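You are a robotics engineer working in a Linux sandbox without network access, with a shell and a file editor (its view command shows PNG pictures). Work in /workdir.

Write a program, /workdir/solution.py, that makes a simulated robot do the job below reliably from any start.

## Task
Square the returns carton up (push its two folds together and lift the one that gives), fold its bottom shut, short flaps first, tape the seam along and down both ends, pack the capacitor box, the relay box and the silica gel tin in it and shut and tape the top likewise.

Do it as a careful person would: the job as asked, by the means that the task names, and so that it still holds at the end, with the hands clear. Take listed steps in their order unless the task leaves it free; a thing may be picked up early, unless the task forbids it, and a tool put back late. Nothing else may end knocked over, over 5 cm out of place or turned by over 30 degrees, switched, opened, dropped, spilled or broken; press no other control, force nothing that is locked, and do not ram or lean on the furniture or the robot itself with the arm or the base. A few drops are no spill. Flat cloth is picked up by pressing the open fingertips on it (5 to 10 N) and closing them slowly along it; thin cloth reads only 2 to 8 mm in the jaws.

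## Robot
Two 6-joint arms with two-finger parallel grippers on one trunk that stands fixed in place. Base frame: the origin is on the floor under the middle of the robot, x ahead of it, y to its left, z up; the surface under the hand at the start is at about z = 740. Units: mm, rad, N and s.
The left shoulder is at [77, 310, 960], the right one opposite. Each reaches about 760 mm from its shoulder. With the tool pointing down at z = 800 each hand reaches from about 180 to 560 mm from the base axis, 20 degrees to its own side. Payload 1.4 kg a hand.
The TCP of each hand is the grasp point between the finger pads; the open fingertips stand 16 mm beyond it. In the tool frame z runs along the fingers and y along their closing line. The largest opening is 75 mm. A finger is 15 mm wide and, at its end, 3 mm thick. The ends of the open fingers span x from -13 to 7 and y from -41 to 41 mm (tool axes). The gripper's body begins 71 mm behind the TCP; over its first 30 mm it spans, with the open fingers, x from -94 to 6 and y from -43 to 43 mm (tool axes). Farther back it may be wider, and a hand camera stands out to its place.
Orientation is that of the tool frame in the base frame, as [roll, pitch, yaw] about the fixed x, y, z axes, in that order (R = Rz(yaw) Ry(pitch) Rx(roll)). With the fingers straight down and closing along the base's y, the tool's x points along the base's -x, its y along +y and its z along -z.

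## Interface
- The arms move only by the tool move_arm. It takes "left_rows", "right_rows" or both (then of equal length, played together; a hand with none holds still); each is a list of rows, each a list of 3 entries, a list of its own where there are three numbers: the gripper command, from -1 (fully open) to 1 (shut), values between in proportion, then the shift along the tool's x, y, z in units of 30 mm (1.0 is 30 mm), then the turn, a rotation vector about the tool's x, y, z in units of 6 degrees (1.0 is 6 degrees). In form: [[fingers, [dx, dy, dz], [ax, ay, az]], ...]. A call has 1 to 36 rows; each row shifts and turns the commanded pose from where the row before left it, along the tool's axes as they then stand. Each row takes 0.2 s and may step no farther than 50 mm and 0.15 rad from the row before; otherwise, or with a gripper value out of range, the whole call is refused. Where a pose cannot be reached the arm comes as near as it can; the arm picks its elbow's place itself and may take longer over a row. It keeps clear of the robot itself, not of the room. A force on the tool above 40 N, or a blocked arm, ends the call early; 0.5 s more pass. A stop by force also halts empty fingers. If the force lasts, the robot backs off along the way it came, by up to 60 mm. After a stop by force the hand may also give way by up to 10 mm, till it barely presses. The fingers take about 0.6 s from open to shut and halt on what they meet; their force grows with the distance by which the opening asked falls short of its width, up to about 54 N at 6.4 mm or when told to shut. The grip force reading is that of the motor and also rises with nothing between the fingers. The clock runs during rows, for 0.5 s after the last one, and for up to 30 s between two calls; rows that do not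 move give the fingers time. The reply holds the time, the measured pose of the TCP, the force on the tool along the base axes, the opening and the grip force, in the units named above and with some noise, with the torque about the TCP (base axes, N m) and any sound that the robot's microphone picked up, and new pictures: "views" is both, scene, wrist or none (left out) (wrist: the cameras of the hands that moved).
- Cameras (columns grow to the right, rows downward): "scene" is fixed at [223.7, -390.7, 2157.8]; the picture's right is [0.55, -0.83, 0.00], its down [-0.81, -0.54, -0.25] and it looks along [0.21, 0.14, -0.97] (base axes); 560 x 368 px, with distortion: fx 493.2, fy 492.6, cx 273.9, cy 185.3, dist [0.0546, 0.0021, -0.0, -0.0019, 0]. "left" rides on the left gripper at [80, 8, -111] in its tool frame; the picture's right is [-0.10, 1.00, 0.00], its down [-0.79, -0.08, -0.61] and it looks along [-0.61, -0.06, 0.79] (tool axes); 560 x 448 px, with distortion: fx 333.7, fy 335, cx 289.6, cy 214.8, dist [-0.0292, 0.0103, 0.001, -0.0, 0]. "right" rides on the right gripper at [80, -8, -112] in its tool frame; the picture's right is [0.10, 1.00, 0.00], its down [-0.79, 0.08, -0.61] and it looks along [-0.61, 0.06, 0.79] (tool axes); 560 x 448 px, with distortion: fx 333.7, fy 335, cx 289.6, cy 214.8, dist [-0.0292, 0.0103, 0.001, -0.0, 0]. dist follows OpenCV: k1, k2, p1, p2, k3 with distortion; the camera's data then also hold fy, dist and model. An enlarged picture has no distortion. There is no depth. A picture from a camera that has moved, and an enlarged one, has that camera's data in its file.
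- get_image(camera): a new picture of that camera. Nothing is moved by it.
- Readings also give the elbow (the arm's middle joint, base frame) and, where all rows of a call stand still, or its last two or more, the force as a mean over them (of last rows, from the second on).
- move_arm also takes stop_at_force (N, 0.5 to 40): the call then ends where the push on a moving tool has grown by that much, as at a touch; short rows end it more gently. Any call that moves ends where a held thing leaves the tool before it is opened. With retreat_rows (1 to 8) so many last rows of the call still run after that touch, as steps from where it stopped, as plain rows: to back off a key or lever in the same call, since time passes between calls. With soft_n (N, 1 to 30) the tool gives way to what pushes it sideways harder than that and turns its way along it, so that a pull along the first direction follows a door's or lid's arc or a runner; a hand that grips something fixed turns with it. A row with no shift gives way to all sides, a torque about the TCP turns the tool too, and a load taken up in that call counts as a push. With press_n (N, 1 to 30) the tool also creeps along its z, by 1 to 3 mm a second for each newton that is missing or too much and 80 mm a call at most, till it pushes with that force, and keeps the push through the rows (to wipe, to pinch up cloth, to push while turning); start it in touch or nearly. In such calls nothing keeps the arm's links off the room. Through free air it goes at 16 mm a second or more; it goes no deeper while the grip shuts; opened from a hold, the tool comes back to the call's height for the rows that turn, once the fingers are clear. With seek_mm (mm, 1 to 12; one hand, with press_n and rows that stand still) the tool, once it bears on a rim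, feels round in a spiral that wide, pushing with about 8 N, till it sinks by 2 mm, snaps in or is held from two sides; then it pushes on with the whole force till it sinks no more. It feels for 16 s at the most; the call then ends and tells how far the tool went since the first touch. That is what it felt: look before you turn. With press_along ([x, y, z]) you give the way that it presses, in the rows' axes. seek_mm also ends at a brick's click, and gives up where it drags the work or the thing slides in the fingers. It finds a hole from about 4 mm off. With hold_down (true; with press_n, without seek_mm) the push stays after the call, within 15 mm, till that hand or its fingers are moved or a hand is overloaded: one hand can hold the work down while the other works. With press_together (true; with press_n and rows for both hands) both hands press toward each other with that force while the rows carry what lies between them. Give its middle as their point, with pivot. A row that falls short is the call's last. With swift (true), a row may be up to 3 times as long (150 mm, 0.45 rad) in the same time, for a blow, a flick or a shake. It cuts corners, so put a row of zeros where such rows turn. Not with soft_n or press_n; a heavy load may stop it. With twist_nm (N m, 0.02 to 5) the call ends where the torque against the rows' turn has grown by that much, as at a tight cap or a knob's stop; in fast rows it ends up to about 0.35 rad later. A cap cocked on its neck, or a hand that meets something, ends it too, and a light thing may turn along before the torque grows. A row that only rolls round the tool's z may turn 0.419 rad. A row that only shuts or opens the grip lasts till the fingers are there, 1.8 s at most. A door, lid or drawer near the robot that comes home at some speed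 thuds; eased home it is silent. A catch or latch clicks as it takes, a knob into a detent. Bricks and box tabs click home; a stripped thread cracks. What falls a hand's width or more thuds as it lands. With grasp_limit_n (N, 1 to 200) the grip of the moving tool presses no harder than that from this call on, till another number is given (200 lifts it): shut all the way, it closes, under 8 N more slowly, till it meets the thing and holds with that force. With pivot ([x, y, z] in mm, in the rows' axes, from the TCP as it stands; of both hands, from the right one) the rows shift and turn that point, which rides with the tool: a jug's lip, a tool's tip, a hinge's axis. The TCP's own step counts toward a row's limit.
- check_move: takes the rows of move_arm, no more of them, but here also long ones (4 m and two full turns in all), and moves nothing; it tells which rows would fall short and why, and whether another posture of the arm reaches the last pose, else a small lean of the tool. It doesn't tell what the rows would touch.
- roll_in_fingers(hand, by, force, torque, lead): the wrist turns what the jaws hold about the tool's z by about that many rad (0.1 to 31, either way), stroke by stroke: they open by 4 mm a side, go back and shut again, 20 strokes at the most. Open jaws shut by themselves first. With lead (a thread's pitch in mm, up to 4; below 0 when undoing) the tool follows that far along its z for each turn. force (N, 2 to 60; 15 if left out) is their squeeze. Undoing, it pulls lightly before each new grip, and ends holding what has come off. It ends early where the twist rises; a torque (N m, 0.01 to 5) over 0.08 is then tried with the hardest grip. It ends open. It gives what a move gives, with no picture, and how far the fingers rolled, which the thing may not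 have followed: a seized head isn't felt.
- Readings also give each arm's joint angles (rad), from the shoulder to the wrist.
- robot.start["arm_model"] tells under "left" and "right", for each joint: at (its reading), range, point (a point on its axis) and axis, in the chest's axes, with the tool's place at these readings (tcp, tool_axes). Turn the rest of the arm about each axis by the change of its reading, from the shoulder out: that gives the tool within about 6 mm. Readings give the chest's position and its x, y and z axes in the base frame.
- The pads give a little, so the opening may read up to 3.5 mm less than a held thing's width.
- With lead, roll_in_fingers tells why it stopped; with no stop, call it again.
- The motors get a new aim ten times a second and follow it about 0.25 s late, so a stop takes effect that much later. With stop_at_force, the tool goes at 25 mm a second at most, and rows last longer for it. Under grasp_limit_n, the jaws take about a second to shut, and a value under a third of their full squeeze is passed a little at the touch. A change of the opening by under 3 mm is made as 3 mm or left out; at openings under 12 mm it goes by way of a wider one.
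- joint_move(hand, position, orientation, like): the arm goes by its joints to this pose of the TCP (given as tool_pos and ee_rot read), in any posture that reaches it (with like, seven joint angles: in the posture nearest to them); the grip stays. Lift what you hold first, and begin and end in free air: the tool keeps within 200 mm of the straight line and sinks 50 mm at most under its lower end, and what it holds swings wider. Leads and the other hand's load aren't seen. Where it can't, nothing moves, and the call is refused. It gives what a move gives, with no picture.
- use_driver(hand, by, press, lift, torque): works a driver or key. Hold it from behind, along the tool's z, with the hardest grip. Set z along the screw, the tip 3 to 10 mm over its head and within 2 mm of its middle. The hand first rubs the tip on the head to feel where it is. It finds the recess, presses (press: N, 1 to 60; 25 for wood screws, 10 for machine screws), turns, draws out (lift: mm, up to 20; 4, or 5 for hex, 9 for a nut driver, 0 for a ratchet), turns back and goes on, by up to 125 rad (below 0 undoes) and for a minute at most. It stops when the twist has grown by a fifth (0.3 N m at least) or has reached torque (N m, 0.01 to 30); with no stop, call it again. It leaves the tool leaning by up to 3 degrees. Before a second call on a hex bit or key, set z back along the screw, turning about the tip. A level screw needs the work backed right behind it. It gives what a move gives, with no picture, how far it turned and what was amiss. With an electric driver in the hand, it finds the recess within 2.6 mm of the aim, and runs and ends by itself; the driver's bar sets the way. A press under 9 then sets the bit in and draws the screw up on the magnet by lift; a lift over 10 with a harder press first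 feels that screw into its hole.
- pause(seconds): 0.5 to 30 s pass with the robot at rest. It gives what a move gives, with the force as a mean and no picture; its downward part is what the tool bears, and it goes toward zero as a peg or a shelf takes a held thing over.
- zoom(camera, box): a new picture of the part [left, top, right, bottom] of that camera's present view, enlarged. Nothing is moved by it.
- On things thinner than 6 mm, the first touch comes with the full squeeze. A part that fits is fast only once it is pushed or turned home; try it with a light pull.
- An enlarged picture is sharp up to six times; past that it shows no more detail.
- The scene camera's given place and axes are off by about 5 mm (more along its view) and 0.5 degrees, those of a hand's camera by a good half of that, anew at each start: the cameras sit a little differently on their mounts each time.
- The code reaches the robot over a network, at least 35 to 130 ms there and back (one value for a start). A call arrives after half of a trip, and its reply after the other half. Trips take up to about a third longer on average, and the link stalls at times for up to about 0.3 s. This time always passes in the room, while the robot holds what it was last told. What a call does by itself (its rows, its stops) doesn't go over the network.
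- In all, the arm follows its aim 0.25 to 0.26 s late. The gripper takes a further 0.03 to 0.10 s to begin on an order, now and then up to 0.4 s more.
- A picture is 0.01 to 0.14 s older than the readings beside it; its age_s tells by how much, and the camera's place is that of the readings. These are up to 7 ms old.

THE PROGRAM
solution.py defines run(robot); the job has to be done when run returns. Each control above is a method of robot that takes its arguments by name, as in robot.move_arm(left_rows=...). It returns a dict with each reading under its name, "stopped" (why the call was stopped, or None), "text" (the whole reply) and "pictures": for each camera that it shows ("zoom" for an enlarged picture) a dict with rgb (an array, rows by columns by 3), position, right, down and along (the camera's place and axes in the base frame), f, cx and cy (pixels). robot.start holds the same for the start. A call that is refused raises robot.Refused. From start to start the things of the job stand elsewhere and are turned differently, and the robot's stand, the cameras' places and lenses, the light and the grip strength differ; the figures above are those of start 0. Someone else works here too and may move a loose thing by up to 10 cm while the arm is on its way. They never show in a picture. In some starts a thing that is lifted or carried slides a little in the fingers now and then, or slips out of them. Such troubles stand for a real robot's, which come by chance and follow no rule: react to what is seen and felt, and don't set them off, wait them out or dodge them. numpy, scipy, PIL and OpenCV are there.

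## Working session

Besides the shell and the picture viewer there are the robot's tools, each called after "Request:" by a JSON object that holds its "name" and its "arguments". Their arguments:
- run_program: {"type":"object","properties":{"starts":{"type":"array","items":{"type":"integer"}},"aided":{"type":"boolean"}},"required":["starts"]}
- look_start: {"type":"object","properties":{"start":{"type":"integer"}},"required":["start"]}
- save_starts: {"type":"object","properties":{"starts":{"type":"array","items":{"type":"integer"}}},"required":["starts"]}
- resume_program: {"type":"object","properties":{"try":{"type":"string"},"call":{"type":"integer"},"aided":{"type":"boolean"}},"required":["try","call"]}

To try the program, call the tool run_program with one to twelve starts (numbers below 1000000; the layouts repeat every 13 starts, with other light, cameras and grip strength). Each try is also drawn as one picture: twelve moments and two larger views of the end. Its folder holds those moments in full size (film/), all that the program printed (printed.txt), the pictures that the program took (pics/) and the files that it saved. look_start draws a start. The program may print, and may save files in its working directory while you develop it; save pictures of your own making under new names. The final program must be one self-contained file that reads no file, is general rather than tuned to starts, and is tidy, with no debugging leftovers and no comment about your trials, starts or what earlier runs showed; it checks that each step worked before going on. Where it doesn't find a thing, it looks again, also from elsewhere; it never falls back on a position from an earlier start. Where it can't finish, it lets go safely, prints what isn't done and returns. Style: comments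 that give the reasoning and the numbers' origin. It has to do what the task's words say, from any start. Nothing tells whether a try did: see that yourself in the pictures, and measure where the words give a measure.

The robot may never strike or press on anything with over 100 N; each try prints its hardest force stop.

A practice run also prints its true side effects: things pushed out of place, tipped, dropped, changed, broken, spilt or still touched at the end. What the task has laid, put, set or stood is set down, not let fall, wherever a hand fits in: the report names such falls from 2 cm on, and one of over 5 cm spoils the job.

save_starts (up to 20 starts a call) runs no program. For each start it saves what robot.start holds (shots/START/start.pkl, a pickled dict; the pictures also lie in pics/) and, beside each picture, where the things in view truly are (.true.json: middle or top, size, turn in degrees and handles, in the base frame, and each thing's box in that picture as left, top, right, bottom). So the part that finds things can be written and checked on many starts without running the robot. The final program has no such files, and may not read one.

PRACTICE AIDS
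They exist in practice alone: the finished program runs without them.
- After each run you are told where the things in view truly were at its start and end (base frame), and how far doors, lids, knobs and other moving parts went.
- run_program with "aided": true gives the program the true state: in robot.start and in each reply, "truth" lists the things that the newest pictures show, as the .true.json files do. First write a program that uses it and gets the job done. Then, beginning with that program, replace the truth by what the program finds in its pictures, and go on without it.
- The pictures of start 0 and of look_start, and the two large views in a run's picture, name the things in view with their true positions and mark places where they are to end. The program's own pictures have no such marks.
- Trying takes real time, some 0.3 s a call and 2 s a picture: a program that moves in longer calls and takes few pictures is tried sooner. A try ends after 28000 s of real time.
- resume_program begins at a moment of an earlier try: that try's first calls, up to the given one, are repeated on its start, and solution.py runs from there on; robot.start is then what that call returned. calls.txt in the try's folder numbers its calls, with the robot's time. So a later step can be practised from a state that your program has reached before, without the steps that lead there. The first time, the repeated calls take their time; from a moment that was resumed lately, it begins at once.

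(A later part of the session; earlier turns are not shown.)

```bash
cd /workdir; ls; wc -l src/*.py dev/*.py; cat solution.py
```

```text
dev
pics
runs
shots
solution.py
src
start0
v001_fit.jpg
v001_fit.pkl
v002_fit.jpg
v002_fit.pkl
v003_fit.jpg
v003_fit.pkl
v004_fit.jpg
v004_fit.pkl
   175 src/a_geometry.py
   191 src/b_motion.py
   181 src/c_things.py
   334 src/d_pictures.py
   165 src/e_eyes.py
   199 src/f_job.py
   319 src/g_folding.py
   158 src/h_taping.py
   132 src/i_packing.py
    81 src/j_job.py
     6 dev/ck.py
    68 dev/dbg.py
    24 dev/feas.py
    68 dev/geo.py
    50 dev/gn.py
   105 dev/har.py
    61 dev/kin.py
    11 dev/lay.py
   219 dev/lib.py
    15 dev/maps.py
    50 dev/mock.py
    17 dev/mont.py
    45 dev/sq.py
    62 dev/st.py
    77 dev/steps.py
    18 dev/stiff.py
     6 dev/sub.py
    17 dev/sum.py
    21 dev/tp.py
    15 dev/trace.py
    68 dev/up.py
  2958 total
import sys; sys.path.insert(0,'/workdir/dev')
from har import *
def run(robot):
    go(robot,last=0)
    j=J[0];a=j.arms;c=j.carton
    L=lambda up,f=0:tip('left',down(c.yaw-60,30),c.at(-150,0,10+up),-f*Z)
    a.travel({'left':L(30)},j.boxes(),dict(left=1,right=1));z=a.land('left');a.move({'left':L(z-750,22)},step=5)
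    for name,R in (('end',down(0,0)),('back35',down(0,0,35)),('back55',down(0,0,55)),('edge55',down(90,55)),('back55tilt',turn(X,55*DEG)@down(0,20))):
        P=lambda v,up,f=0:tip('right',R,c.at(90,v,10+up),-f*Z)
        a.travel({'right':P(-40,35)},j.others());z=a.land('right')-750
        a.move({'right':P(-40,z,10)},step=5,settle=3);print(name)
        for v in(-20,0,20,40,10,-20,-40):a.move({'right':P(v,z,10)},step=4,settle=3)
        tstate();a.move({'right':P(-40,45)})
```

```bash
cd /workdir; cat src/a_geometry.py src/b_motion.py
```

```text
import functools
import itertools
import re

import cv2
import numpy as np
from scipy.optimize import least_squares, minimize
from scipy.spatial.transform import Rotation

# ----------------------------------------------------------------------------- geometry
# Lengths are in mm, forces in N. Joint angles are in rad, all other angles in degrees.
X, Y, Z = np.eye(3)
DEG = np.pi / 180
HANDS = ("left", "right")
SIDE = {"left": 1, "right": -1}
OTHER = {"left": "right", "right": "left"}
TABLE_Z = 740.0


def vec(*a):
    return np.array(a, float)


def unit(v):
    return v / np.linalg.norm(v)


def turn(axis, rad):
    """Rotation matrices about a unit axis, for one angle or an array of them."""
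    k = np.array([[0, -axis[2], axis[1]], [axis[2], 0, -axis[0]], [-axis[1], axis[0], 0]])
    a = np.asarray(rad, float)[..., None, None]
    return np.eye(3) + np.sin(a) * k + (1 - np.cos(a)) * (k @ k)


def rotvec(R):
    return Rotation.from_matrix(R).as_rotvec()


def wrap(degrees, period=360):
    return (degrees + period / 2) % period - period / 2


def stack(poses):
    """Poses (position, orientation) as one array of positions and one of orientations."""
    return [np.array(part) for part in zip(*poses)]


def down(heading=0.0, lean=0.0, side=0.0, roll=0.0):
    """Tool orientation. From straight down, the fingertips lean ahead along the heading and
    then to its left (side); roll turns the hand about its fingers."""
    straight = np.diag([-1.0, 1.0, -1.0])
    return turn(Z, heading * DEG) @ turn(X, side * DEG) @ turn(Y, -lean * DEG) @ straight @ turn(Z, roll * DEG)


# ----------------------------------------------------------------------------- the arms
# Link lengths and joint ranges are those of robot.start["arm_model"], written as a base
# yaw, three pitch joints, a wrist yaw and a wrist roll.
UPPER, FORE, WRIST = 264.0, vec(245, 0, 60), 74.0
FLANGE_TO_TCP = vec(44, 0, 166.3)
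TOOL_AHEAD = np.array([[0, 0, 1], [0, 1, 0], [-1, 0, 0]], float)
LOW = vec(-2.58, -1.536, 0.035, -1.536, -1.536, -2.059)
HIGH = vec(2.58, 2.059, 3.054, 1.536, 1.536, 2.059)
# Joint stiffness in N m/rad, from the lag of the tool behind its command under known pushes.
STIFFNESS = vec(280, 350, 350, 30, 11.5, 9)
FINGERTIP = vec(-3, 0, 16)


def shoulder(hand):
    return vec(60, 300 * SIDE[hand], 960)


def forward(hand, q):
    """Joint angles (..., 6) -> TCP, tool axes, a point on each joint's axis, those axes."""
    R1 = turn(Z, q[..., 0])
    p2 = shoulder(hand) + R1 @ vec(20, 0, 0)
    R2 = R1 @ turn(Y, q[..., 1])
    p3 = p2 + R2 @ (UPPER * Z)
    R3 = R2 @ turn(Y, q[..., 2] - np.pi / 2)
    p4 = p3 + R3 @ FORE
    R4 = R3 @ turn(Y, q[..., 3])
    p5 = p4 + R4 @ (WRIST * X)
    R5 = R4 @ turn(Z, q[..., 4])
    R = R5 @ turn(X, q[..., 5]) @ TOOL_AHEAD
    points = [shoulder(hand), p2, p3, p4, p5, p5]
    return p5 + R @ FLANGE_TO_TCP, R, points, [Z, R1 @ Y, R1 @ Y, R1 @ Y, R4 @ Z, R5 @ X]


def inverse(hand, p, R):
    """Poses -> joint angles (elbow up) and the margin: rad left to the nearest joint stop,
    or the spare reach in units of 200 mm. Below 0 the pose is out of reach."""
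    w = p - R @ FLANGE_TO_TCP - shoulder(hand)
    base = np.arctan2(w[..., 1], w[..., 0])
    M = turn(Z, -base) @ R @ TOOL_AHEAD.T
    pitch = np.arctan2(-M[..., 2, 0], M[..., 0, 0])
    yaw = np.arcsin(np.clip(M[..., 1, 0], -1, 1))
    roll = np.arctan2(-M[..., 1, 2], M[..., 1, 1])
    x = np.hypot(w[..., 0], w[..., 1]) - WRIST * np.cos(pitch) - 20
    z = w[..., 2] + WRIST * np.sin(pitch)
    reach, fore = np.hypot(x, z), np.linalg.norm(FORE)
    bend = np.arccos(np.clip((reach ** 2 - UPPER ** 2 - fore ** 2) / (2 * UPPER * fore), -1, 1))
    lift = np.arctan2(x, z) - np.arctan2(fore * np.sin(bend), UPPER + fore * np.cos(bend))
    elbow = bend + np.arctan2(FORE[2], FORE[0])
    q = np.stack([base, lift, elbow, wrap(pitch - lift - elbow + np.pi / 2, 2 * np.pi), yaw, roll], -1)
    return q, np.minimum(np.minimum(q - LOW, HIGH - q).min(-1), (UPPER + fore - 8 - reach) / 200)


def place(hand, R, point, where, force=None, weights=()):
    """The command that brings a point of the tool to a place. It lies so far beyond that the
    soft joints push with `force` there and bear the weights ((tool point, N), ...)."""
    p = where - R @ point
    loads = [(p + R @ at, newtons * Z) for at, newtons in weights] + ([] if force is None else [(where, force)])
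    if not loads:
        return p, R
    q = inverse(hand, p, R)[0]
    points, axes = forward(hand, q)[2:]
    torque = sum((np.cross(axes, (at - np.array(points)) / 1000) @ f for at, f in loads))
    return forward(hand, q + torque / STIFFNESS)[:2]


def tip(hand, R, where, force=None):
    return place(hand, R, FINGERTIP, where, force)


# ----------------------------------------------------------------------------- clearances
# The hand as balls (x, y, z, radius in the tool frame), from its given spans and from how
# its fingers and camera look in the pictures. The first four of a finger are its tip.
FINGER_BALLS = vec([-7, 1.5, 12, 4], [2, 1.5, 12, 4], [-14, 3, -6, 6], [0, 3, -6, 6], [-26, 5, -28, 8],
                   [-3, 7, -28, 9], [-50, 9, -50, 10], [-25, 10, -52, 13], [-5, 11, -52, 13], [-80, 10, -62, 12])
BODY_BALLS = vec(*[[x, y, -78, 14] for x in (-80, -44, -8) for y in (-32, 0, 32)],
                 *[[-44, 0, z, 31] for z in (-105, -135, -165)],
                 [-80, 0, -100, 18], [15, 0, -120, 9], [45, 0, -120, 9])
FINGERTIP_BALLS = [0, 1, 2, 3, 10, 11, 12, 13]
# (from joint, to joint, share of the way, radius) along wrist, forearm and upper arm
LINK_BALLS = ([(4, 3, t, 37) for t in (0.5, 1)] + [(3, 2, t, 38) for t in (0.2, 0.4, 0.6, 0.8)]
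              + [(3, 2, 1, 48)] + [(2, 1, t, 44) for t in (0.3, 0.6, 0.9)])


def hand_balls(hand, grip):
    finger = FINGER_BALLS + vec(0, 18.75 * (1 - grip), 0, 0)
    return np.vstack([finger, finger * vec(1, -1, 1, 1), BODY_BALLS, [84, 8 * SIDE[hand], -117, 22]])


def arm_balls(hand, q, tool_balls):
    """Centres (..., n, 3) and radii of the balls that stand for an arm with its hand."""
    p, R, joints, axes = forward(hand, q)
    tool = p[..., None, :] + tool_balls[:, :3] @ np.swapaxes(R, -1, -2)
    links = [joints[a] + (joints[b] - joints[a]) * t for a, b, t, _ in LINK_BALLS]
    motor = [joints[4] + axes[4] * out for out in (35, 62)]  # the wrist's yaw motor stands out by 90 mm
    radii = np.r_[tool_balls[:, 3], [r for *_, r in LINK_BALLS], 33, 33]
    return np.concatenate([tool, np.stack(links + motor, -2)], -2), radii


def box(centre, size, R=np.eye(3)):
    return np.array(centre, float), np.array(size, float) / 2, R


def box_gaps(balls, boxes):
    """For each ball, its distance from the nearest box (below 0: how deep it is inside)."""
    centres, radii = balls
    gaps = np.full(centres.shape[:-1], 1e3)
    for centre, half, R in boxes:
        d = np.abs((centres - centre) @ R) - half
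        gaps = np.minimum(gaps, np.linalg.norm(np.maximum(d, 0), axis=-1) + np.minimum(d.max(-1), 0))
    return gaps - radii


def ball_gap(a, b):
    d = np.linalg.norm(a[0][..., :, None, :] - b[0][..., None, :, :], axis=-1)
    return (d - a[1][:, None] - b[1]).min((-1, -2))


# The table; the robot's crossbar, as far out as check_move refuses the hand's camera; its mast;
# and the next table to the left, on which a heat sealer stands with its arm raised.
FIXED = [box((500, 0, TABLE_Z - 100), (3000, 3000, 200)), box((48, 0, 755), (236, 860, 210)),
         box((-35, 0, 1300), (70, 70, 900)), box((720, 990, TABLE_Z), (1000, 1000, 500))]


# ----------------------------------------------------------------------------- motion
NOTHING = np.zeros((0, 4))


class Trouble(Exception):
    """A step did not work out."""


class Arms:
    """Moves the two arms, and keeps track of the commanded poses that rows start from."""

    def __init__(self, robot):
        self.robot = robot
        self.reading = robot.start
        self.command = {h: self.pose(h) for h in HANDS}
        self.grip = {h: float(np.clip(1 - self.width(h) / 37.5, -1, 1)) for h in HANDS}
        self.load = dict.fromkeys(HANDS, NOTHING)  # balls of what a hand carries
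        self.sounds = []
        self.random = np.random.default_rng(0)

    def pose(self, hand):
        R = Rotation.from_euler("xyz", self.reading[hand + "_ee_rot"]).as_matrix()
        return vec(*self.reading[hand + "_tool_pos"]), R

    def point(self, hand, point=FINGERTIP):
        p, R = self.pose(hand)
        return p + R @ point

    def force(self, hand):
        return vec(*self.reading[hand + "_wrist_force"])

    def width(self, hand):
        return self.reading[hand + "_grip_width"]

    def joints(self, hand):
        return inverse(hand, *self.command[hand])[0]

    def balls(self, hand, q=None, grip=None):
        tool = np.vstack([hand_balls(hand, self.grip[hand] if grip is None else grip), self.load[hand]])
        return arm_balls(hand, self.joints(hand) if q is None else q, tool)

    def play(self, paths, settle=1, **options):
        """Runs paths (hand: one pose a row) together. Returns whether they ran to their end."""
        count = max(len(path) for path in paths.values()) + settle
        paths = {h: list(path) + [path[-1]] * (count - len(path)) for h, path in paths.items()}
        for first in range(0, count, 36):
            rows = {}
            for hand, path in paths.items():
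                rows[hand + "_rows"] = []
                for p, R in path[first:first + 36]:
                    p0, R0 = self.command[hand]
                    rows[hand + "_rows"].append([self.grip[hand], (R0.T @ (p - p0) / 30).tolist(),
                                                 (rotvec(R0.T @ R) / (6 * DEG)).tolist()])
                    self.command[hand] = p, R
            self.reading = self.robot.move_arm(**rows, **options)
            self.sounds += re.findall("rip|snap|thud", str(self.reading.get("heard")))
            if self.reading["stopped"] or "out of reach" in self.reading["text"]:
                for hand in paths:
                    self.command[hand] = self.pose(hand)
                return False
        return True

    def move(self, *stations, step=20.0, swing=0.1, settle=1, **options):
        """Straight lines through stations ({hand: pose}); the hands reach each one together.
        step (mm) and swing (rad) are the most that a row of 0.2 s covers."""
        paths = {h: [self.command[h]] for h in stations[0]}
        for station in stations:
            legs = {h: (p - paths[h][-1][0], rotvec(paths[h][-1][1].T @ R)) for h, (p, R) in station.items()}
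            n = int(max(max(np.linalg.norm(d) / step, np.linalg.norm(w) / swing) for d, w in legs.values())) + 1
            for hand, (d, w) in legs.items():
                p, R = paths[hand][-1]
                paths[hand] += [(p + d * i / n, R @ Rotation.from_rotvec(w * i / n).as_matrix())
                                for i in range(1, n + 1)]
        return self.play({h: path[1:] for h, path in paths.items()}, settle, **options)

    def wait(self, seconds):
        self.reading = self.robot.pause(seconds=seconds)

    def shifted(self, hand, by):
        p, R = self.command[hand]
        return p + by, R

    def fingers(self, grips, rows=3, **options):
        self.grip.update(grips)
        self.play({h: [self.command[h]] for h in grips}, rows - 1, **options)

    def land(self, hand, drop=50, force=6):
        """Lowers a hand until it meets something, and gives its fingertips' height as it is read."""
        self.move({hand: self.shifted(hand, -drop * Z)}, step=2.5, stop_at_force=force)
        return self.point(hand)[2]

    def room(self, hand, p, R, boxes, grip=None, other=None):
        """How comfortable poses are, in mm: the least of the clearance (the fingertips, which
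        are to touch things, aside) and the reach margin, with 0.01 rad counted as 1 mm."""
        q, spare = inverse(hand, p, R)
        room, within = 100 * spare, spare > 0
        if within.any():
            balls = self.balls(hand, q[within], grip)
            gaps = np.delete(box_gaps(balls, boxes + FIXED), FINGERTIP_BALLS, -1).min(-1)
            room[within] = np.minimum(room[within], gaps if other is None else np.minimum(gaps, ball_gap(balls, other) - 10))
        return room

    def least_room(self, hand, poses, boxes, grip=None, other=None):
        return self.room(hand, *stack(poses), boxes, grip, other).min()

    def easiest(self, hand, options, poses, boxes, grip=None, enough=10.0):
        """The first of the options whose poses leave enough room, or else the one that leaves most."""
        return max(options, key=lambda option: min(enough, self.least_room(hand, poses(option), boxes, grip)))

    def route(self, hand, goal, boxes, margin):
        """Joint angles of a way to `goal` that keeps clear of the boxes and the other arm:
        direct if it can be, else by a two-tree random search, then shortened."""
        start, other = self.joints(hand), self.balls(OTHER[hand])

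        def clearance(q):
            balls = self.balls(hand, q)
            return np.minimum(box_gaps(balls, boxes + FIXED).min(-1), ball_gap(balls, other) - 10)

        ends = [(forward(hand, q)[0], clearance(q) - 2) for q in (start, goal)]

        def free(a, b):
            q = np.linspace(a, b, 2 + int(np.abs(b - a).max() / 0.035))
            p = forward(hand, q)[0]
            # Near its ends the way may be as tight as those ends are.
            need = np.min([c + 0.2 * np.linalg.norm(p - e, axis=1) for e, c in ends], 0)
            return bool((clearance(q) >= np.minimum(need, margin)).all())

        trees = [[(start, None)], [(goal, None)]]
        way = [start, goal] if free(start, goal) else None
        for trial in range(1500):
            if way:
                break
            tree, far = trees[trial % 2], trees[1 - trial % 2]
            middle = start + (goal - start) * self.random.random()
            aim = np.clip(middle + self.random.normal(size=6) * vec(0.3, 0.4, 0.5, 0.6, 0.5, 0.5) * (1 + trial / 500),
                          LOW + 0.1, HIGH - vec(0.1, 0.1, 0.5, 0.1, 0.2, 0.1))
            aim[2], aim[4] = max(aim[2], 0.45), max(aim[4], -1.33)
            near = min(tree, key=lambda node: np.abs(node[0] - aim).sum())
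            aim = near[0] + (aim - near[0]) * min(1.0, self.random.uniform(0.1, 0.7) / np.abs(aim - near[0]).max())
            if not free(near[0], aim):
                continue
            tree.append((aim, near))
            meet = min(far, key=lambda node: np.abs(node[0] - aim).sum())
            if free(aim, meet[0]):
                halves = []
                for node in (tree[-1], meet):
                    halves.append([])
                    while node:
                        halves[-1].append(node[0])
                        node = node[1]
                way = (halves[0][::-1] + halves[1])[::-1 if trial % 2 else 1]
        if not way:
            raise Trouble("no clear way for the %s arm" % hand)
        for _ in range(30 if len(way) > 2 else 0):
            i, j = sorted(self.random.choice(len(way) - 1, 2, replace=False))
            a = way[i] + (way[i + 1] - way[i]) * self.random.random()
            b = way[j] + (way[j + 1] - way[j]) * self.random.random()
            if free(a, b):
                way = way[:i + 1] + [a, b] + way[j + 1:]
        return way

    def travel(self, goals, boxes, grips=None, margin=22.0, step=42.0):
        """Takes hands through free air to their goal poses, one after the other, or together
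        where their ways allow it. The grips change before the hands set off."""
        start, ways = dict(self.command), {}
        wait = 2 * any(self.grip[hand] != grip for hand, grip in (grips or {}).items())
        self.grip.update(grips or {})
        # A hand whose goal is still taken up by the other arm goes second.
        for hand in sorted(goals, key=lambda h: -ball_gap(self.balls(h, inverse(h, *goals[h])[0]), self.balls(OTHER[h]))):
            p, R = goals[hand]
            q, spare = inverse(hand, p, R)
            if spare < 0:
                raise Trouble("a pose is out of the %s arm's reach" % hand)
            way = self.route(hand, q, boxes, margin)
            fine = np.vstack([np.linspace(a, b, 2 + int(np.abs(b - a).max() / 0.004)) for a, b in zip(way, way[1:])])
            ps, Rs = forward(hand, fine)[:2]
            length = np.maximum(np.linalg.norm(np.diff(ps, axis=0), axis=1) / step,
                                np.linalg.norm(rotvec(np.swapaxes(Rs[:-1], 1, 2) @ Rs[1:]), axis=1) / 0.125)
            length = np.r_[0, np.cumsum(length)]
            marks = np.linspace(0, length[-1], 2 + int(length[-1]))[1:]
            ways[hand] = np.vstack([fine[[0] * wait], fine[np.searchsorted(length, marks[:-1])], q])
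            self.command[hand] = p, R
        self.command = start
        count = max(len(q) for q in ways.values())
        both = [self.balls(h, q[np.minimum(np.arange(count), len(q) - 1)]) for h, q in ways.items()]
        together = len(both) == 2 and ball_gap(*both).min() > 40
        for group in [list(ways)] if together else [[h] for h in ways]:
            if not self.play({h: list(zip(*forward(h, ways[h])[:2])) for h in group}):
                raise Trouble("an arm was stopped on its way")
```

```bash
cd /workdir; cat src/c_things.py src/f_job.py
```

```text
# ----------------------------------------------------------------------------- the things
NEAR, RIGHT, FAR, LEFT = range(4)  # the carton's sides, as seen from the robot at a yaw of 0
OPEN, SHUT = (0, 0, 0, 0), (90, 90, 90, 90)
CIRCLE = turn(Z, np.arange(32) * np.pi / 16) @ X


def frame_of(y, z):
    return np.c_[np.cross(y, z), y, z]


def corners(centre, half, R):
    return centre + (np.array(list(itertools.product((-1, 1), repeat=3))) * half) @ R.T


class Carton:
    """The carton, resting on the table with the middle of its walls over (x, y). Its creases
    are 240 and 170 mm apart, its walls 100 mm high, its flaps 85 mm long, its board 4 mm thick.
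    At a yaw of 0 its long walls run from left to right (u). pitch: 0 lying with the end to be
    worked on toward the robot, 90 with that end up. skew: the angle between its walls, 2 when
    flat. flaps, under: how far the flaps of that end and of the other one are folded in."""

    def __init__(self, x, y, yaw, pitch=90.0, skew=90.0, flaps=OPEN, under=OPEN):
        self.state = dict(x=x, y=y, yaw=yaw, pitch=pitch, skew=skew, flaps=flaps, under=under)
        self.__dict__.update(self.state)
        self.u = turn(Z, yaw * DEG) @ -Y
        self.v = np.cross(Z, self.u)
        self.frame = np.c_[self.u, self.v, Z]
        self.axes = turn(self.u, -pitch * DEG) @ np.c_[self.u, Z, -self.v]
        long, short = 120 * self.u, 85 * self.axes @ vec(np.cos(skew * DEG), np.sin(skew * DEG), 0)
        self.creases = np.array([-long - short, long - short, long + short, short - long])
        self.middle = vec(x, y, 0)
        self.middle[2] = TABLE_Z - self.outline()[..., 2].min()

    def but(self, **changes):
        return Carton(**{**self.state, **changes})

    def moved(self, **by):
        return self.but(**{name: self.state[name] + change for name, change in by.items()})

    def off(self, other):
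        """How far it is from another pose, with a degree of yaw counted as 4 mm."""
        return np.linalg.norm([self.x - other.x, self.y - other.y, 4 * wrap(self.yaw - other.yaw)])

    def way_to(self, goal, count):
        by = {name: goal.state[name] - self.state[name] for name in ("x", "y", "yaw", "skew")}
        return [self.moved(**{name: t * change for name, change in by.items()}) for t in np.linspace(0, 1, count)]

    def at(self, u, v, height):
        return vec(self.x, self.y, TABLE_Z + height) + u * self.u + v * self.v

    def flap(self, side, angle=None, end=1):
        """The middle of a flap's hinge, half of that hinge as a vector, the direction from the
        hinge to the flap's free edge, and the normal in which the flap moves as it folds in."""
        a, b = self.creases[side], self.creases[(side + 1) % 4]
        angle = ((self.flaps if end > 0 else self.under)[side] if angle is None else angle) * DEG
        up, inward = end * self.axes[:, 2], np.cross(self.axes[:, 2], unit(b - a))
        # The short flaps hinge one thickness lower, so as to lie under the long ones.
        hinge = self.middle + (a + b) / 2 + (47 if side % 2 else 51) * up - 2 * inward
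        return (hinge, (b - a) / 2, np.cos(angle) * up + np.sin(angle) * inward,
                np.cos(angle) * inward - np.sin(angle) * up)

    def boxes(self, without=None):
        """Walls and flaps as boxes; `without` leaves out that side's flap of the working end."""
        boxes = []
        for side in range(4):
            for end in (1, -1):
                hinge, half, out, normal = self.flap(side, end=end)
                size = (2 * np.linalg.norm(half), 4, 85)
                if (side, end) != (without, 1):
                    boxes.append(box(hinge + 42.5 * out, size, frame_of(normal, out)))
            hinge, _, up, inward = self.flap(side, 0)
            boxes.append(box(hinge - up * ((hinge - self.middle) @ up), (size[0] + 8, 4, 100), frame_of(inward, up)))
        return boxes

    def outline(self):
        return np.array([corners(*b) for b in self.boxes()])

    def well(self):
        """All that is not inside the open carton, up to the height of its flaps."""
        height = self.top() + 83
        return [box(self.at(218 * u, 183 * v, height / 2), (600 - 400 * abs(u), 600 - 400 * abs(v), height), self.frame)
                for u, v in ((1, 0), (-1, 0), (0, 1), (0, -1))]

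    def rim(self):
        """Points all over its walls and flaps, some 30 mm apart."""
        flaps = [self.flap(side, end=end) for side in range(4) for end in (1, -1)]
        along = np.linspace(-1, 1, 8)[:, None]
        return np.vstack([hinge + along * half + reach * out for hinge, half, out, _ in flaps for reach in (-25, 0, 30, 60, 85)])

    def top(self):
        """The height of the long flaps' outer faces above the table, once they are shut."""
        return self.middle[2] - TABLE_Z + 53

    def pinch(self, side, along, slant, flip, askew=0.0, back=0.0):
        """The pose of jaws that hold a flap 64 mm from its hinge and `along` from its middle.
        The fingers point at the hinge, turned by `slant` within the flap's plane and by `askew`
        out of it; `back` draws them off the flap."""
        hinge, half, out, _ = self.flap(side)
        aim, normal = self.flap(side, self.flaps[side] + askew)[2:]
        z = -aim * np.cos(slant * DEG) + unit(half) * np.sin(slant * DEG)
        return hinge + 64 * out + along * unit(half) - back * z, frame_of(flip * normal, z)

    def bent(self, side, angle):
        return self.but(flaps=tuple(angle if i == side else a for i, a in enumerate(self.flaps)))


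class Good:
    """One of the things to be packed, by the middle of its top face and its yaw."""
    SIZES = {"capacitor box": vec(110, 54, 42), "relay box": vec(100, 48, 36), "silica gel tin": vec(52, 52, 47)}

    def __init__(self, name, top, yaw):
        self.name, self.top, self.yaw, self.size = name, top, yaw, self.SIZES[name]
        self.round = self.size[0] == self.size[1]

    def moved(self, x=0.0, y=0.0, yaw=0.0):
        return Good(self.name, self.top + vec(x, y, 0), self.yaw + yaw)

    def boxes(self):
        return [box(self.top - Z * self.size[2] / 2, self.size, turn(Z, self.yaw * DEG))]

    def pose(self, hold, up=0.0):
        """The hand's pose for a hold (heading, lean, side), with the fingertips 24 mm below the top."""
        heading, lean, side = hold
        return self.top + (up - 8) * Z, down(self.yaw + heading, lean, side)

    def balls(self, hold):
        """The good in the tool's frame, once it is held."""
        middles = np.outer((-1, 0, 1), X) * (self.size[0] - self.size[1]) / 2 + (8 - self.size[2] / 2) * Z
        return np.c_[middles @ down(0, hold[1]), [30] * 3]

    def rim(self):
        """Points round the top face, from its middle, and their outward normals, side by side."""
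        if self.round:
            return 25.6 * CIRCLE, CIRCLE
        axes, along = turn(Z, self.yaw * DEG), np.linspace(-0.85, 0.85, 8)[:, None]
        sides = [(X, Y), (Y, -X), (-X, -Y), (-Y, X)]
        points = np.vstack([(normal + along * way) * self.size / 2 for normal, way in sides])
        return points @ axes.T, np.repeat([normal for normal, _ in sides], 8, 0) @ axes.T


class Gun:
    """The tape gun. In its own frame x runs from the handle to the head and z is up as it lies
    on its side; the sizes were measured in the pictures."""
    HUB, HANDLE, ROLLER = vec(33, 11, 27), vec(-90, -17, 0), vec(139, -49, 0)
    BALLS = vec([-138, -17, 0, 20], [-100, -17, 0, 20], [105, -30, 0, 28], [139, -49, 0, 26],
                *[[33 + 30 * x, 11 + 30 * y, 0, 29] for x, y, _ in CIRCLE[::4]])

    def __init__(self, x, y, yaw):
        self.x, self.y, self.yaw = x, y, yaw
        self.centre, self.axes = vec(x, y, TABLE_Z + 29), turn(Z, yaw * DEG)

    def moved(self, x=0.0, y=0.0, yaw=0.0):
        return Gun(self.x + x, self.y + y, self.yaw + yaw)

    def boxes(self):
        parts = ((33, 11, 0), (108, 108, 58)), ((120, -35, 0), (65, 55, 58)), (self.HANDLE, (130, 21, 29))
        return [box(self.centre + self.axes @ middle, size, self.axes) for middle, size in parts]

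    def outline(self):
        """Its red parts: the hub of the roll and the handle."""
        return [self.centre + (self.HUB + 36 * CIRCLE) @ self.axes.T, corners(*self.boxes()[2])]

    def pose(self, grasp, up=0.0):
        return self.centre + self.axes @ grasp.at + up * Z, self.axes @ grasp.axes


class Grasp:
    """The hand on the gun's handle, in the gun's frame. The fingers are tilted toward the head,
    and to the side; facing is 1 with the hand's camera toward the head, and -1 the other way round."""

    def __init__(self, tilt, facing, side=0.0):
        self.at = vec(-62, -17, -2)
        self.axes = turn(X, -side * DEG) @ frame_of(-facing * Y, turn(Y, -tilt * DEG) @ -Z)

    def in_tool(self, points):
        return (points - self.at) @ self.axes

    def balls(self):
        return np.c_[self.in_tool(Gun.BALLS[:, :3]), Gun.BALLS[:, 3]]


# ----------------------------------------------------------------------------- the job
# Both hands reach all round a carton that stands here, with room for the gun to the right.
WORK_SPOT = vec(455, -185, TABLE_Z)
# The yaws at which the wrists have most room for folding and packing, and for taping.
FOLD_YAW, TAPE_YAW = 11, 39
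# The wrist can only hold the gun upright if it has taken it with the camera toward the head,
# and for that the gun has to lie like this.
GUN_READY, TAPING = Gun(430, -530, 50), Grasp(15, 1)


class Bench:
    """What is known about the things on the table, and the ways to look at and shift the carton."""

    def __init__(self, robot):
        self.arms = Arms(robot)
        self.eyes = Eyes(self.arms)
        self.carton = self.table = self.gun = self.gun_home = None
        self.goods = {}  # those still on the table, by name; None for one that has not been found
        self.held = {}  # hand: the thing as it lay when it was picked up, and the hand's hold on it
        self.trial = 0  # how often the present step has failed

    @staticmethod
    def expect(condition, trouble):
        if not condition:
            raise Trouble(trouble)

    def others(self):
        """All that stands on the table besides the carton, as boxes."""
        things = [thing for thing in (self.gun, *self.goods.values()) if thing]
        held = [thing for thing, _ in self.held.values()]
        return self.table.tall + [b for thing in things if thing not in held for b in thing.boxes()]

    def boxes(self):
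        return self.others() + self.carton.boxes()

    def survey(self):
        arms, eyes = self.arms, self.eyes
        unknown = [box((500, 0, TABLE_Z), (600, 1600, 160)), box((850, -100, 880), (400, 800, 280))]
        eyes.make_way(grid(np.arange(260, 720, 50), np.arange(-720, 350, 50)), unknown)
        eyes.cast = colour_cast(eyes.view())
        view = eyes.view()
        self.carton, misfit = eyes.flat()
        if misfit > 0.15:
            raise Trouble("there is no flat carton in sight")
        self.table = Table(view, self.carton)
        for name in ("relay box", "capacitor box", "silica gel tin"):
            self.goods[name] = eyes.good(view, name, self.boxes())
        eyes.line_up(self.free_spot(Carton(0, 0, 0), 50).at(0, 0, 0), self.boxes())
        x, y, _ = eyes.shift
        view.position += eyes.shift
        self.carton = self.carton.moved(x=x, y=y)
        self.goods = {name: good and good.moved(x=x, y=y) for name, good in self.goods.items()}
        self.table = Table(view, self.carton)
        self.find_gun()

    def find_gun(self):
        """The scene camera may not take in the gun's corner of the table, so the right hand looks."""
        spots = [vec(x, y, TABLE_Z) for x, y in ((500, -600), (480, -480), (430, -700), (590, -560), (370, -570))]
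        for spot in ([self.gun.centre] if self.gun else []) + spots:
            gun = find_gun(self.eyes.peer("right", spot, Z, self.boxes(), 190))
            if gun:
                self.gun = gun
                return
        raise Trouble("the tape gun is not to be found")

    def look(self, *other_states, **steps):
        """Finds the carton again, with the hands out of the way."""
        self.eyes.make_way(self.carton.outline(), self.boxes())
        carton, misfit, view = self.eyes.carton([self.carton, *other_states], self.others(), **steps)
        if misfit > 0.3:
            raise Trouble("the carton is not in the shape that it should have")
        self.carton = carton
        self.table.update(view, carton)
        return view

    def still_there(self):
        """Whether the carton is where it was, as far as the arms let it be seen."""
        view = self.eyes.about(self.carton, 45, self.others())
        seen, misfit = fit_outline(view, board_mask(view), self.carton, dict(x=6, y=6))
        return np.linalg.norm(seen.middle - self.carton.middle) < 12 and misfit < 0.25

    def free_spot(self, carton, margin, spot=WORK_SPOT):
        """This carton at the place nearest to a spot where it is clear of other things."""
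        places = spot + grid(np.arange(-30, 41, 5), np.arange(-220, 91, 5), 0).reshape(-1, 3)
        gaps = np.minimum(self.table.gap(places[:, None] + carton.rim() - carton.at(0, 0, 0)).min(-1), margin)
        x, y, _ = places[np.argmax(gaps - 0.15 * np.linalg.norm((places - spot) * vec(2, 1, 0), axis=-1))]
        return carton.but(x=x, y=y)

    def shove_grips(self, way, tried):
        """Two places on the carton, and orientations of the hands, that take it as far along a way
        as the arms can go: on top of the flat carton, else on two opposite walls. Gives {hand: (place,
        push, orientation)} in the carton's frame, and that part of the way. Places that were
        tried in vain count for less."""
        arms, flat = self.arms, way[0].skew < 35
        half, height = (vec(130, 105), 10) if flat else (vec(124, 89 if way[0].pitch else 52), way[0].middle[2] - TABLE_Z + 15)
        stages = [(way[0], 22), *((c, 0) for c in way)]
        obstacles, plans = [self.others() + c.boxes() for c, _ in stages], []
        for axis, along in itertools.product((0, 1) if flat or way[0].pitch else (0,), (0, -0.4, 0.4, -0.75, 0.75)):
            best = {}
            for hand, sign in itertools.product(HANDS, (-1, 1)):
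                inward = sign * np.eye(3)[axis]
                where = -inward * half[axis] + along * half[1 - axis] * np.eye(3)[1 - axis] + height * Z
                push = -Z if flat else inward
                # The fingers slant in toward a wall, so that only their tips touch it.
                R = np.array([turn(np.cross(inward, Z), slant * DEG) @ turn(inward, lean * DEG) @ down(heading)
                              for slant in ((0, -22, 22) if flat else (22, 38, 55))
                              for lean in (0, -25, 25) for heading in range(0, 360, 45)])
                room, score = np.full(len(R), 16.0), np.zeros(len(R))
                for done, ((c, out), boxes) in enumerate(zip(stages, obstacles)):
                    on = room > 4
                    tool = c.frame @ R[on]
                    p = c.at(*(where - out * push)) + 8 * Z - tool @ FINGERTIP
                    room[on] = np.minimum(room[on], arms.room(hand, p, tool, boxes, 1))
                    score = np.where(room > 4, done + room / 20, score)
                # A finger's flat side bears on a wall better than its edge.
                pick = np.argmax(score - 0.15 * np.abs(R[:, :, 0] @ push) * (score > 0))
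                best[hand, sign] = score[pick], (where, push, R[pick])
            for sign in (-1, 1):
                (a, left), (b, right) = best["left", sign], best["right", -sign]
                grips, part = dict(left=left, right=right), way[:int(min(a, b))]
                if len(part) > 1 and ball_gap(*(
                        arms.balls(h, inverse(h, *stack(tip(h, c.frame @ R, c.at(*where)) for c in part))[0], 1)
                        for h, (where, _, R) in grips.items())).min() > 25:
                    vain = sum(np.allclose(left[0], where) for where in tried)
                    plans.append((min(a, b) * 0.4 ** vain - 0.2 * abs(along), grips, part))
        return max(plans, key=lambda plan: plan[0], default=(0, None, []))[1:]

    def plan_shove(self, goal, tried):
        """Goes straight for the goal; where that gets nowhere, only slides or only turns."""
        now = self.carton
        for slide, spin in ((1, 1), (1, 0), (0, 1)):
            x, y, yaw = slide * (goal.x - now.x), slide * (goal.y - now.y), spin * wrap(goal.yaw - now.yaw)
            length = np.hypot(x, y) + 4 * abs(yaw)
            way = [now.moved(x=t * x, y=t * y, yaw=t * yaw) for t in np.linspace(0, 1, 2 + int(length / 35))]
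            tightest = min(self.table.gap(now.rim()).min(), 0) - 8
            grips, way = self.shove_grips([*itertools.takewhile(lambda c: self.table.gap(c.rim()).min() > tightest, way)], tried)
            if way and length > 8:
                return grips, way
        raise Trouble("the hands cannot get at the carton to shift it")

    def both_bear(self, pushes, least):
        """Whether both hands push in these directions, with so much between them. The joints'
        friction shifts a few newtons from one reading to the other."""
        forces = [-self.arms.force(hand) @ push for hand, push in pushes.items()]
        return MOCK or min(forces) > 1.5 and sum(forces) > least

    def slide(self, grips, way):
        """Takes the carton along a way with two fingertips, which press it with 7.5 N.
        They hold on the board better than the board does on the mat."""
        arms, start = self.arms, way[0]
        flat, extra = start.skew < 35, {hand: 0 * Z for hand in HANDS}

        def poses(c, out=0.0, force=0.0):
            return {h: tip(h, c.frame @ R, c.at(*(where - out * push)) + extra[h], force * c.frame @ push)
                    for h, (where, push, R) in grips.items()}

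        arms.travel(poses(start, 22), self.boxes(), dict(left=1, right=1))
        if not self.still_there():
            return
        for hand in HANDS if flat else ():
            extra[hand] = (arms.land(hand) - start.at(*grips[hand][0])[2]) * Z
        arms.move(poses(start, 0 if flat else 4), poses(start, force=7.5), step=6, settle=3)
        if self.both_bear({h: start.frame @ push for h, (_, push, _) in grips.items()}, 7):
            offsets = {h: arms.point(h) - start.at(*where) for h, (where, _, _) in grips.items()}
            for self.carton in (*way, way[-1]):
                across = self.carton.frame @ unit(grips["left"][0] - grips["right"][0])
                if not arms.move(poses(self.carton, force=7.5), step=10, swing=0.05):
                    break
                # The soft arms trail by a centimetre or two; that is made up for, but not against each other.
                short = {h: self.carton.at(*grips[h][0]) + offsets[h] - arms.point(h) for h in HANDS}
                for hand in HANDS:
                    change = short[hand] + across * (across @ (short[OTHER[hand]] - short[hand])) / 2
                    if flat:  # downward, a millimetre of the command makes about a newton
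                        change[2] = arms.force(hand)[2] - 7.5
                    extra[hand] = np.clip(extra[hand] + 0.6 * change, -30, 30)
            arms.move(poses(self.carton, force=7.5), step=5)
        # The fingertips leave from where they are, so as not to take the carton along.
        for hand, (where, push, _) in grips.items():
            extra[hand] = arms.point(hand) - self.carton.at(*where)
        arms.move(poses(self.carton, 8), poses(self.carton, 28), step=8)

    def shove(self, goal, will_do):
        """Slides the carton toward a goal, in as many goes as it takes until its place will do."""
        tried = []
        while not will_do(self.carton):
            if len(tried) > 5:
                raise Trouble("the carton could not be brought to where the hands can work on it")
            before = self.carton
            grips, way = self.plan_shove(goal, tried)
            self.slide(grips, way)
            self.look()
            if self.carton.off(way[-1]) > 0.6 * before.off(way[-1]):
                tried.append(grips["left"][0])

    def bring(self, yaw, near):
        goal = self.free_spot(self.carton.but(yaw=yaw), 25)
        self.shove(goal, lambda carton: carton.off(goal) < near)
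```

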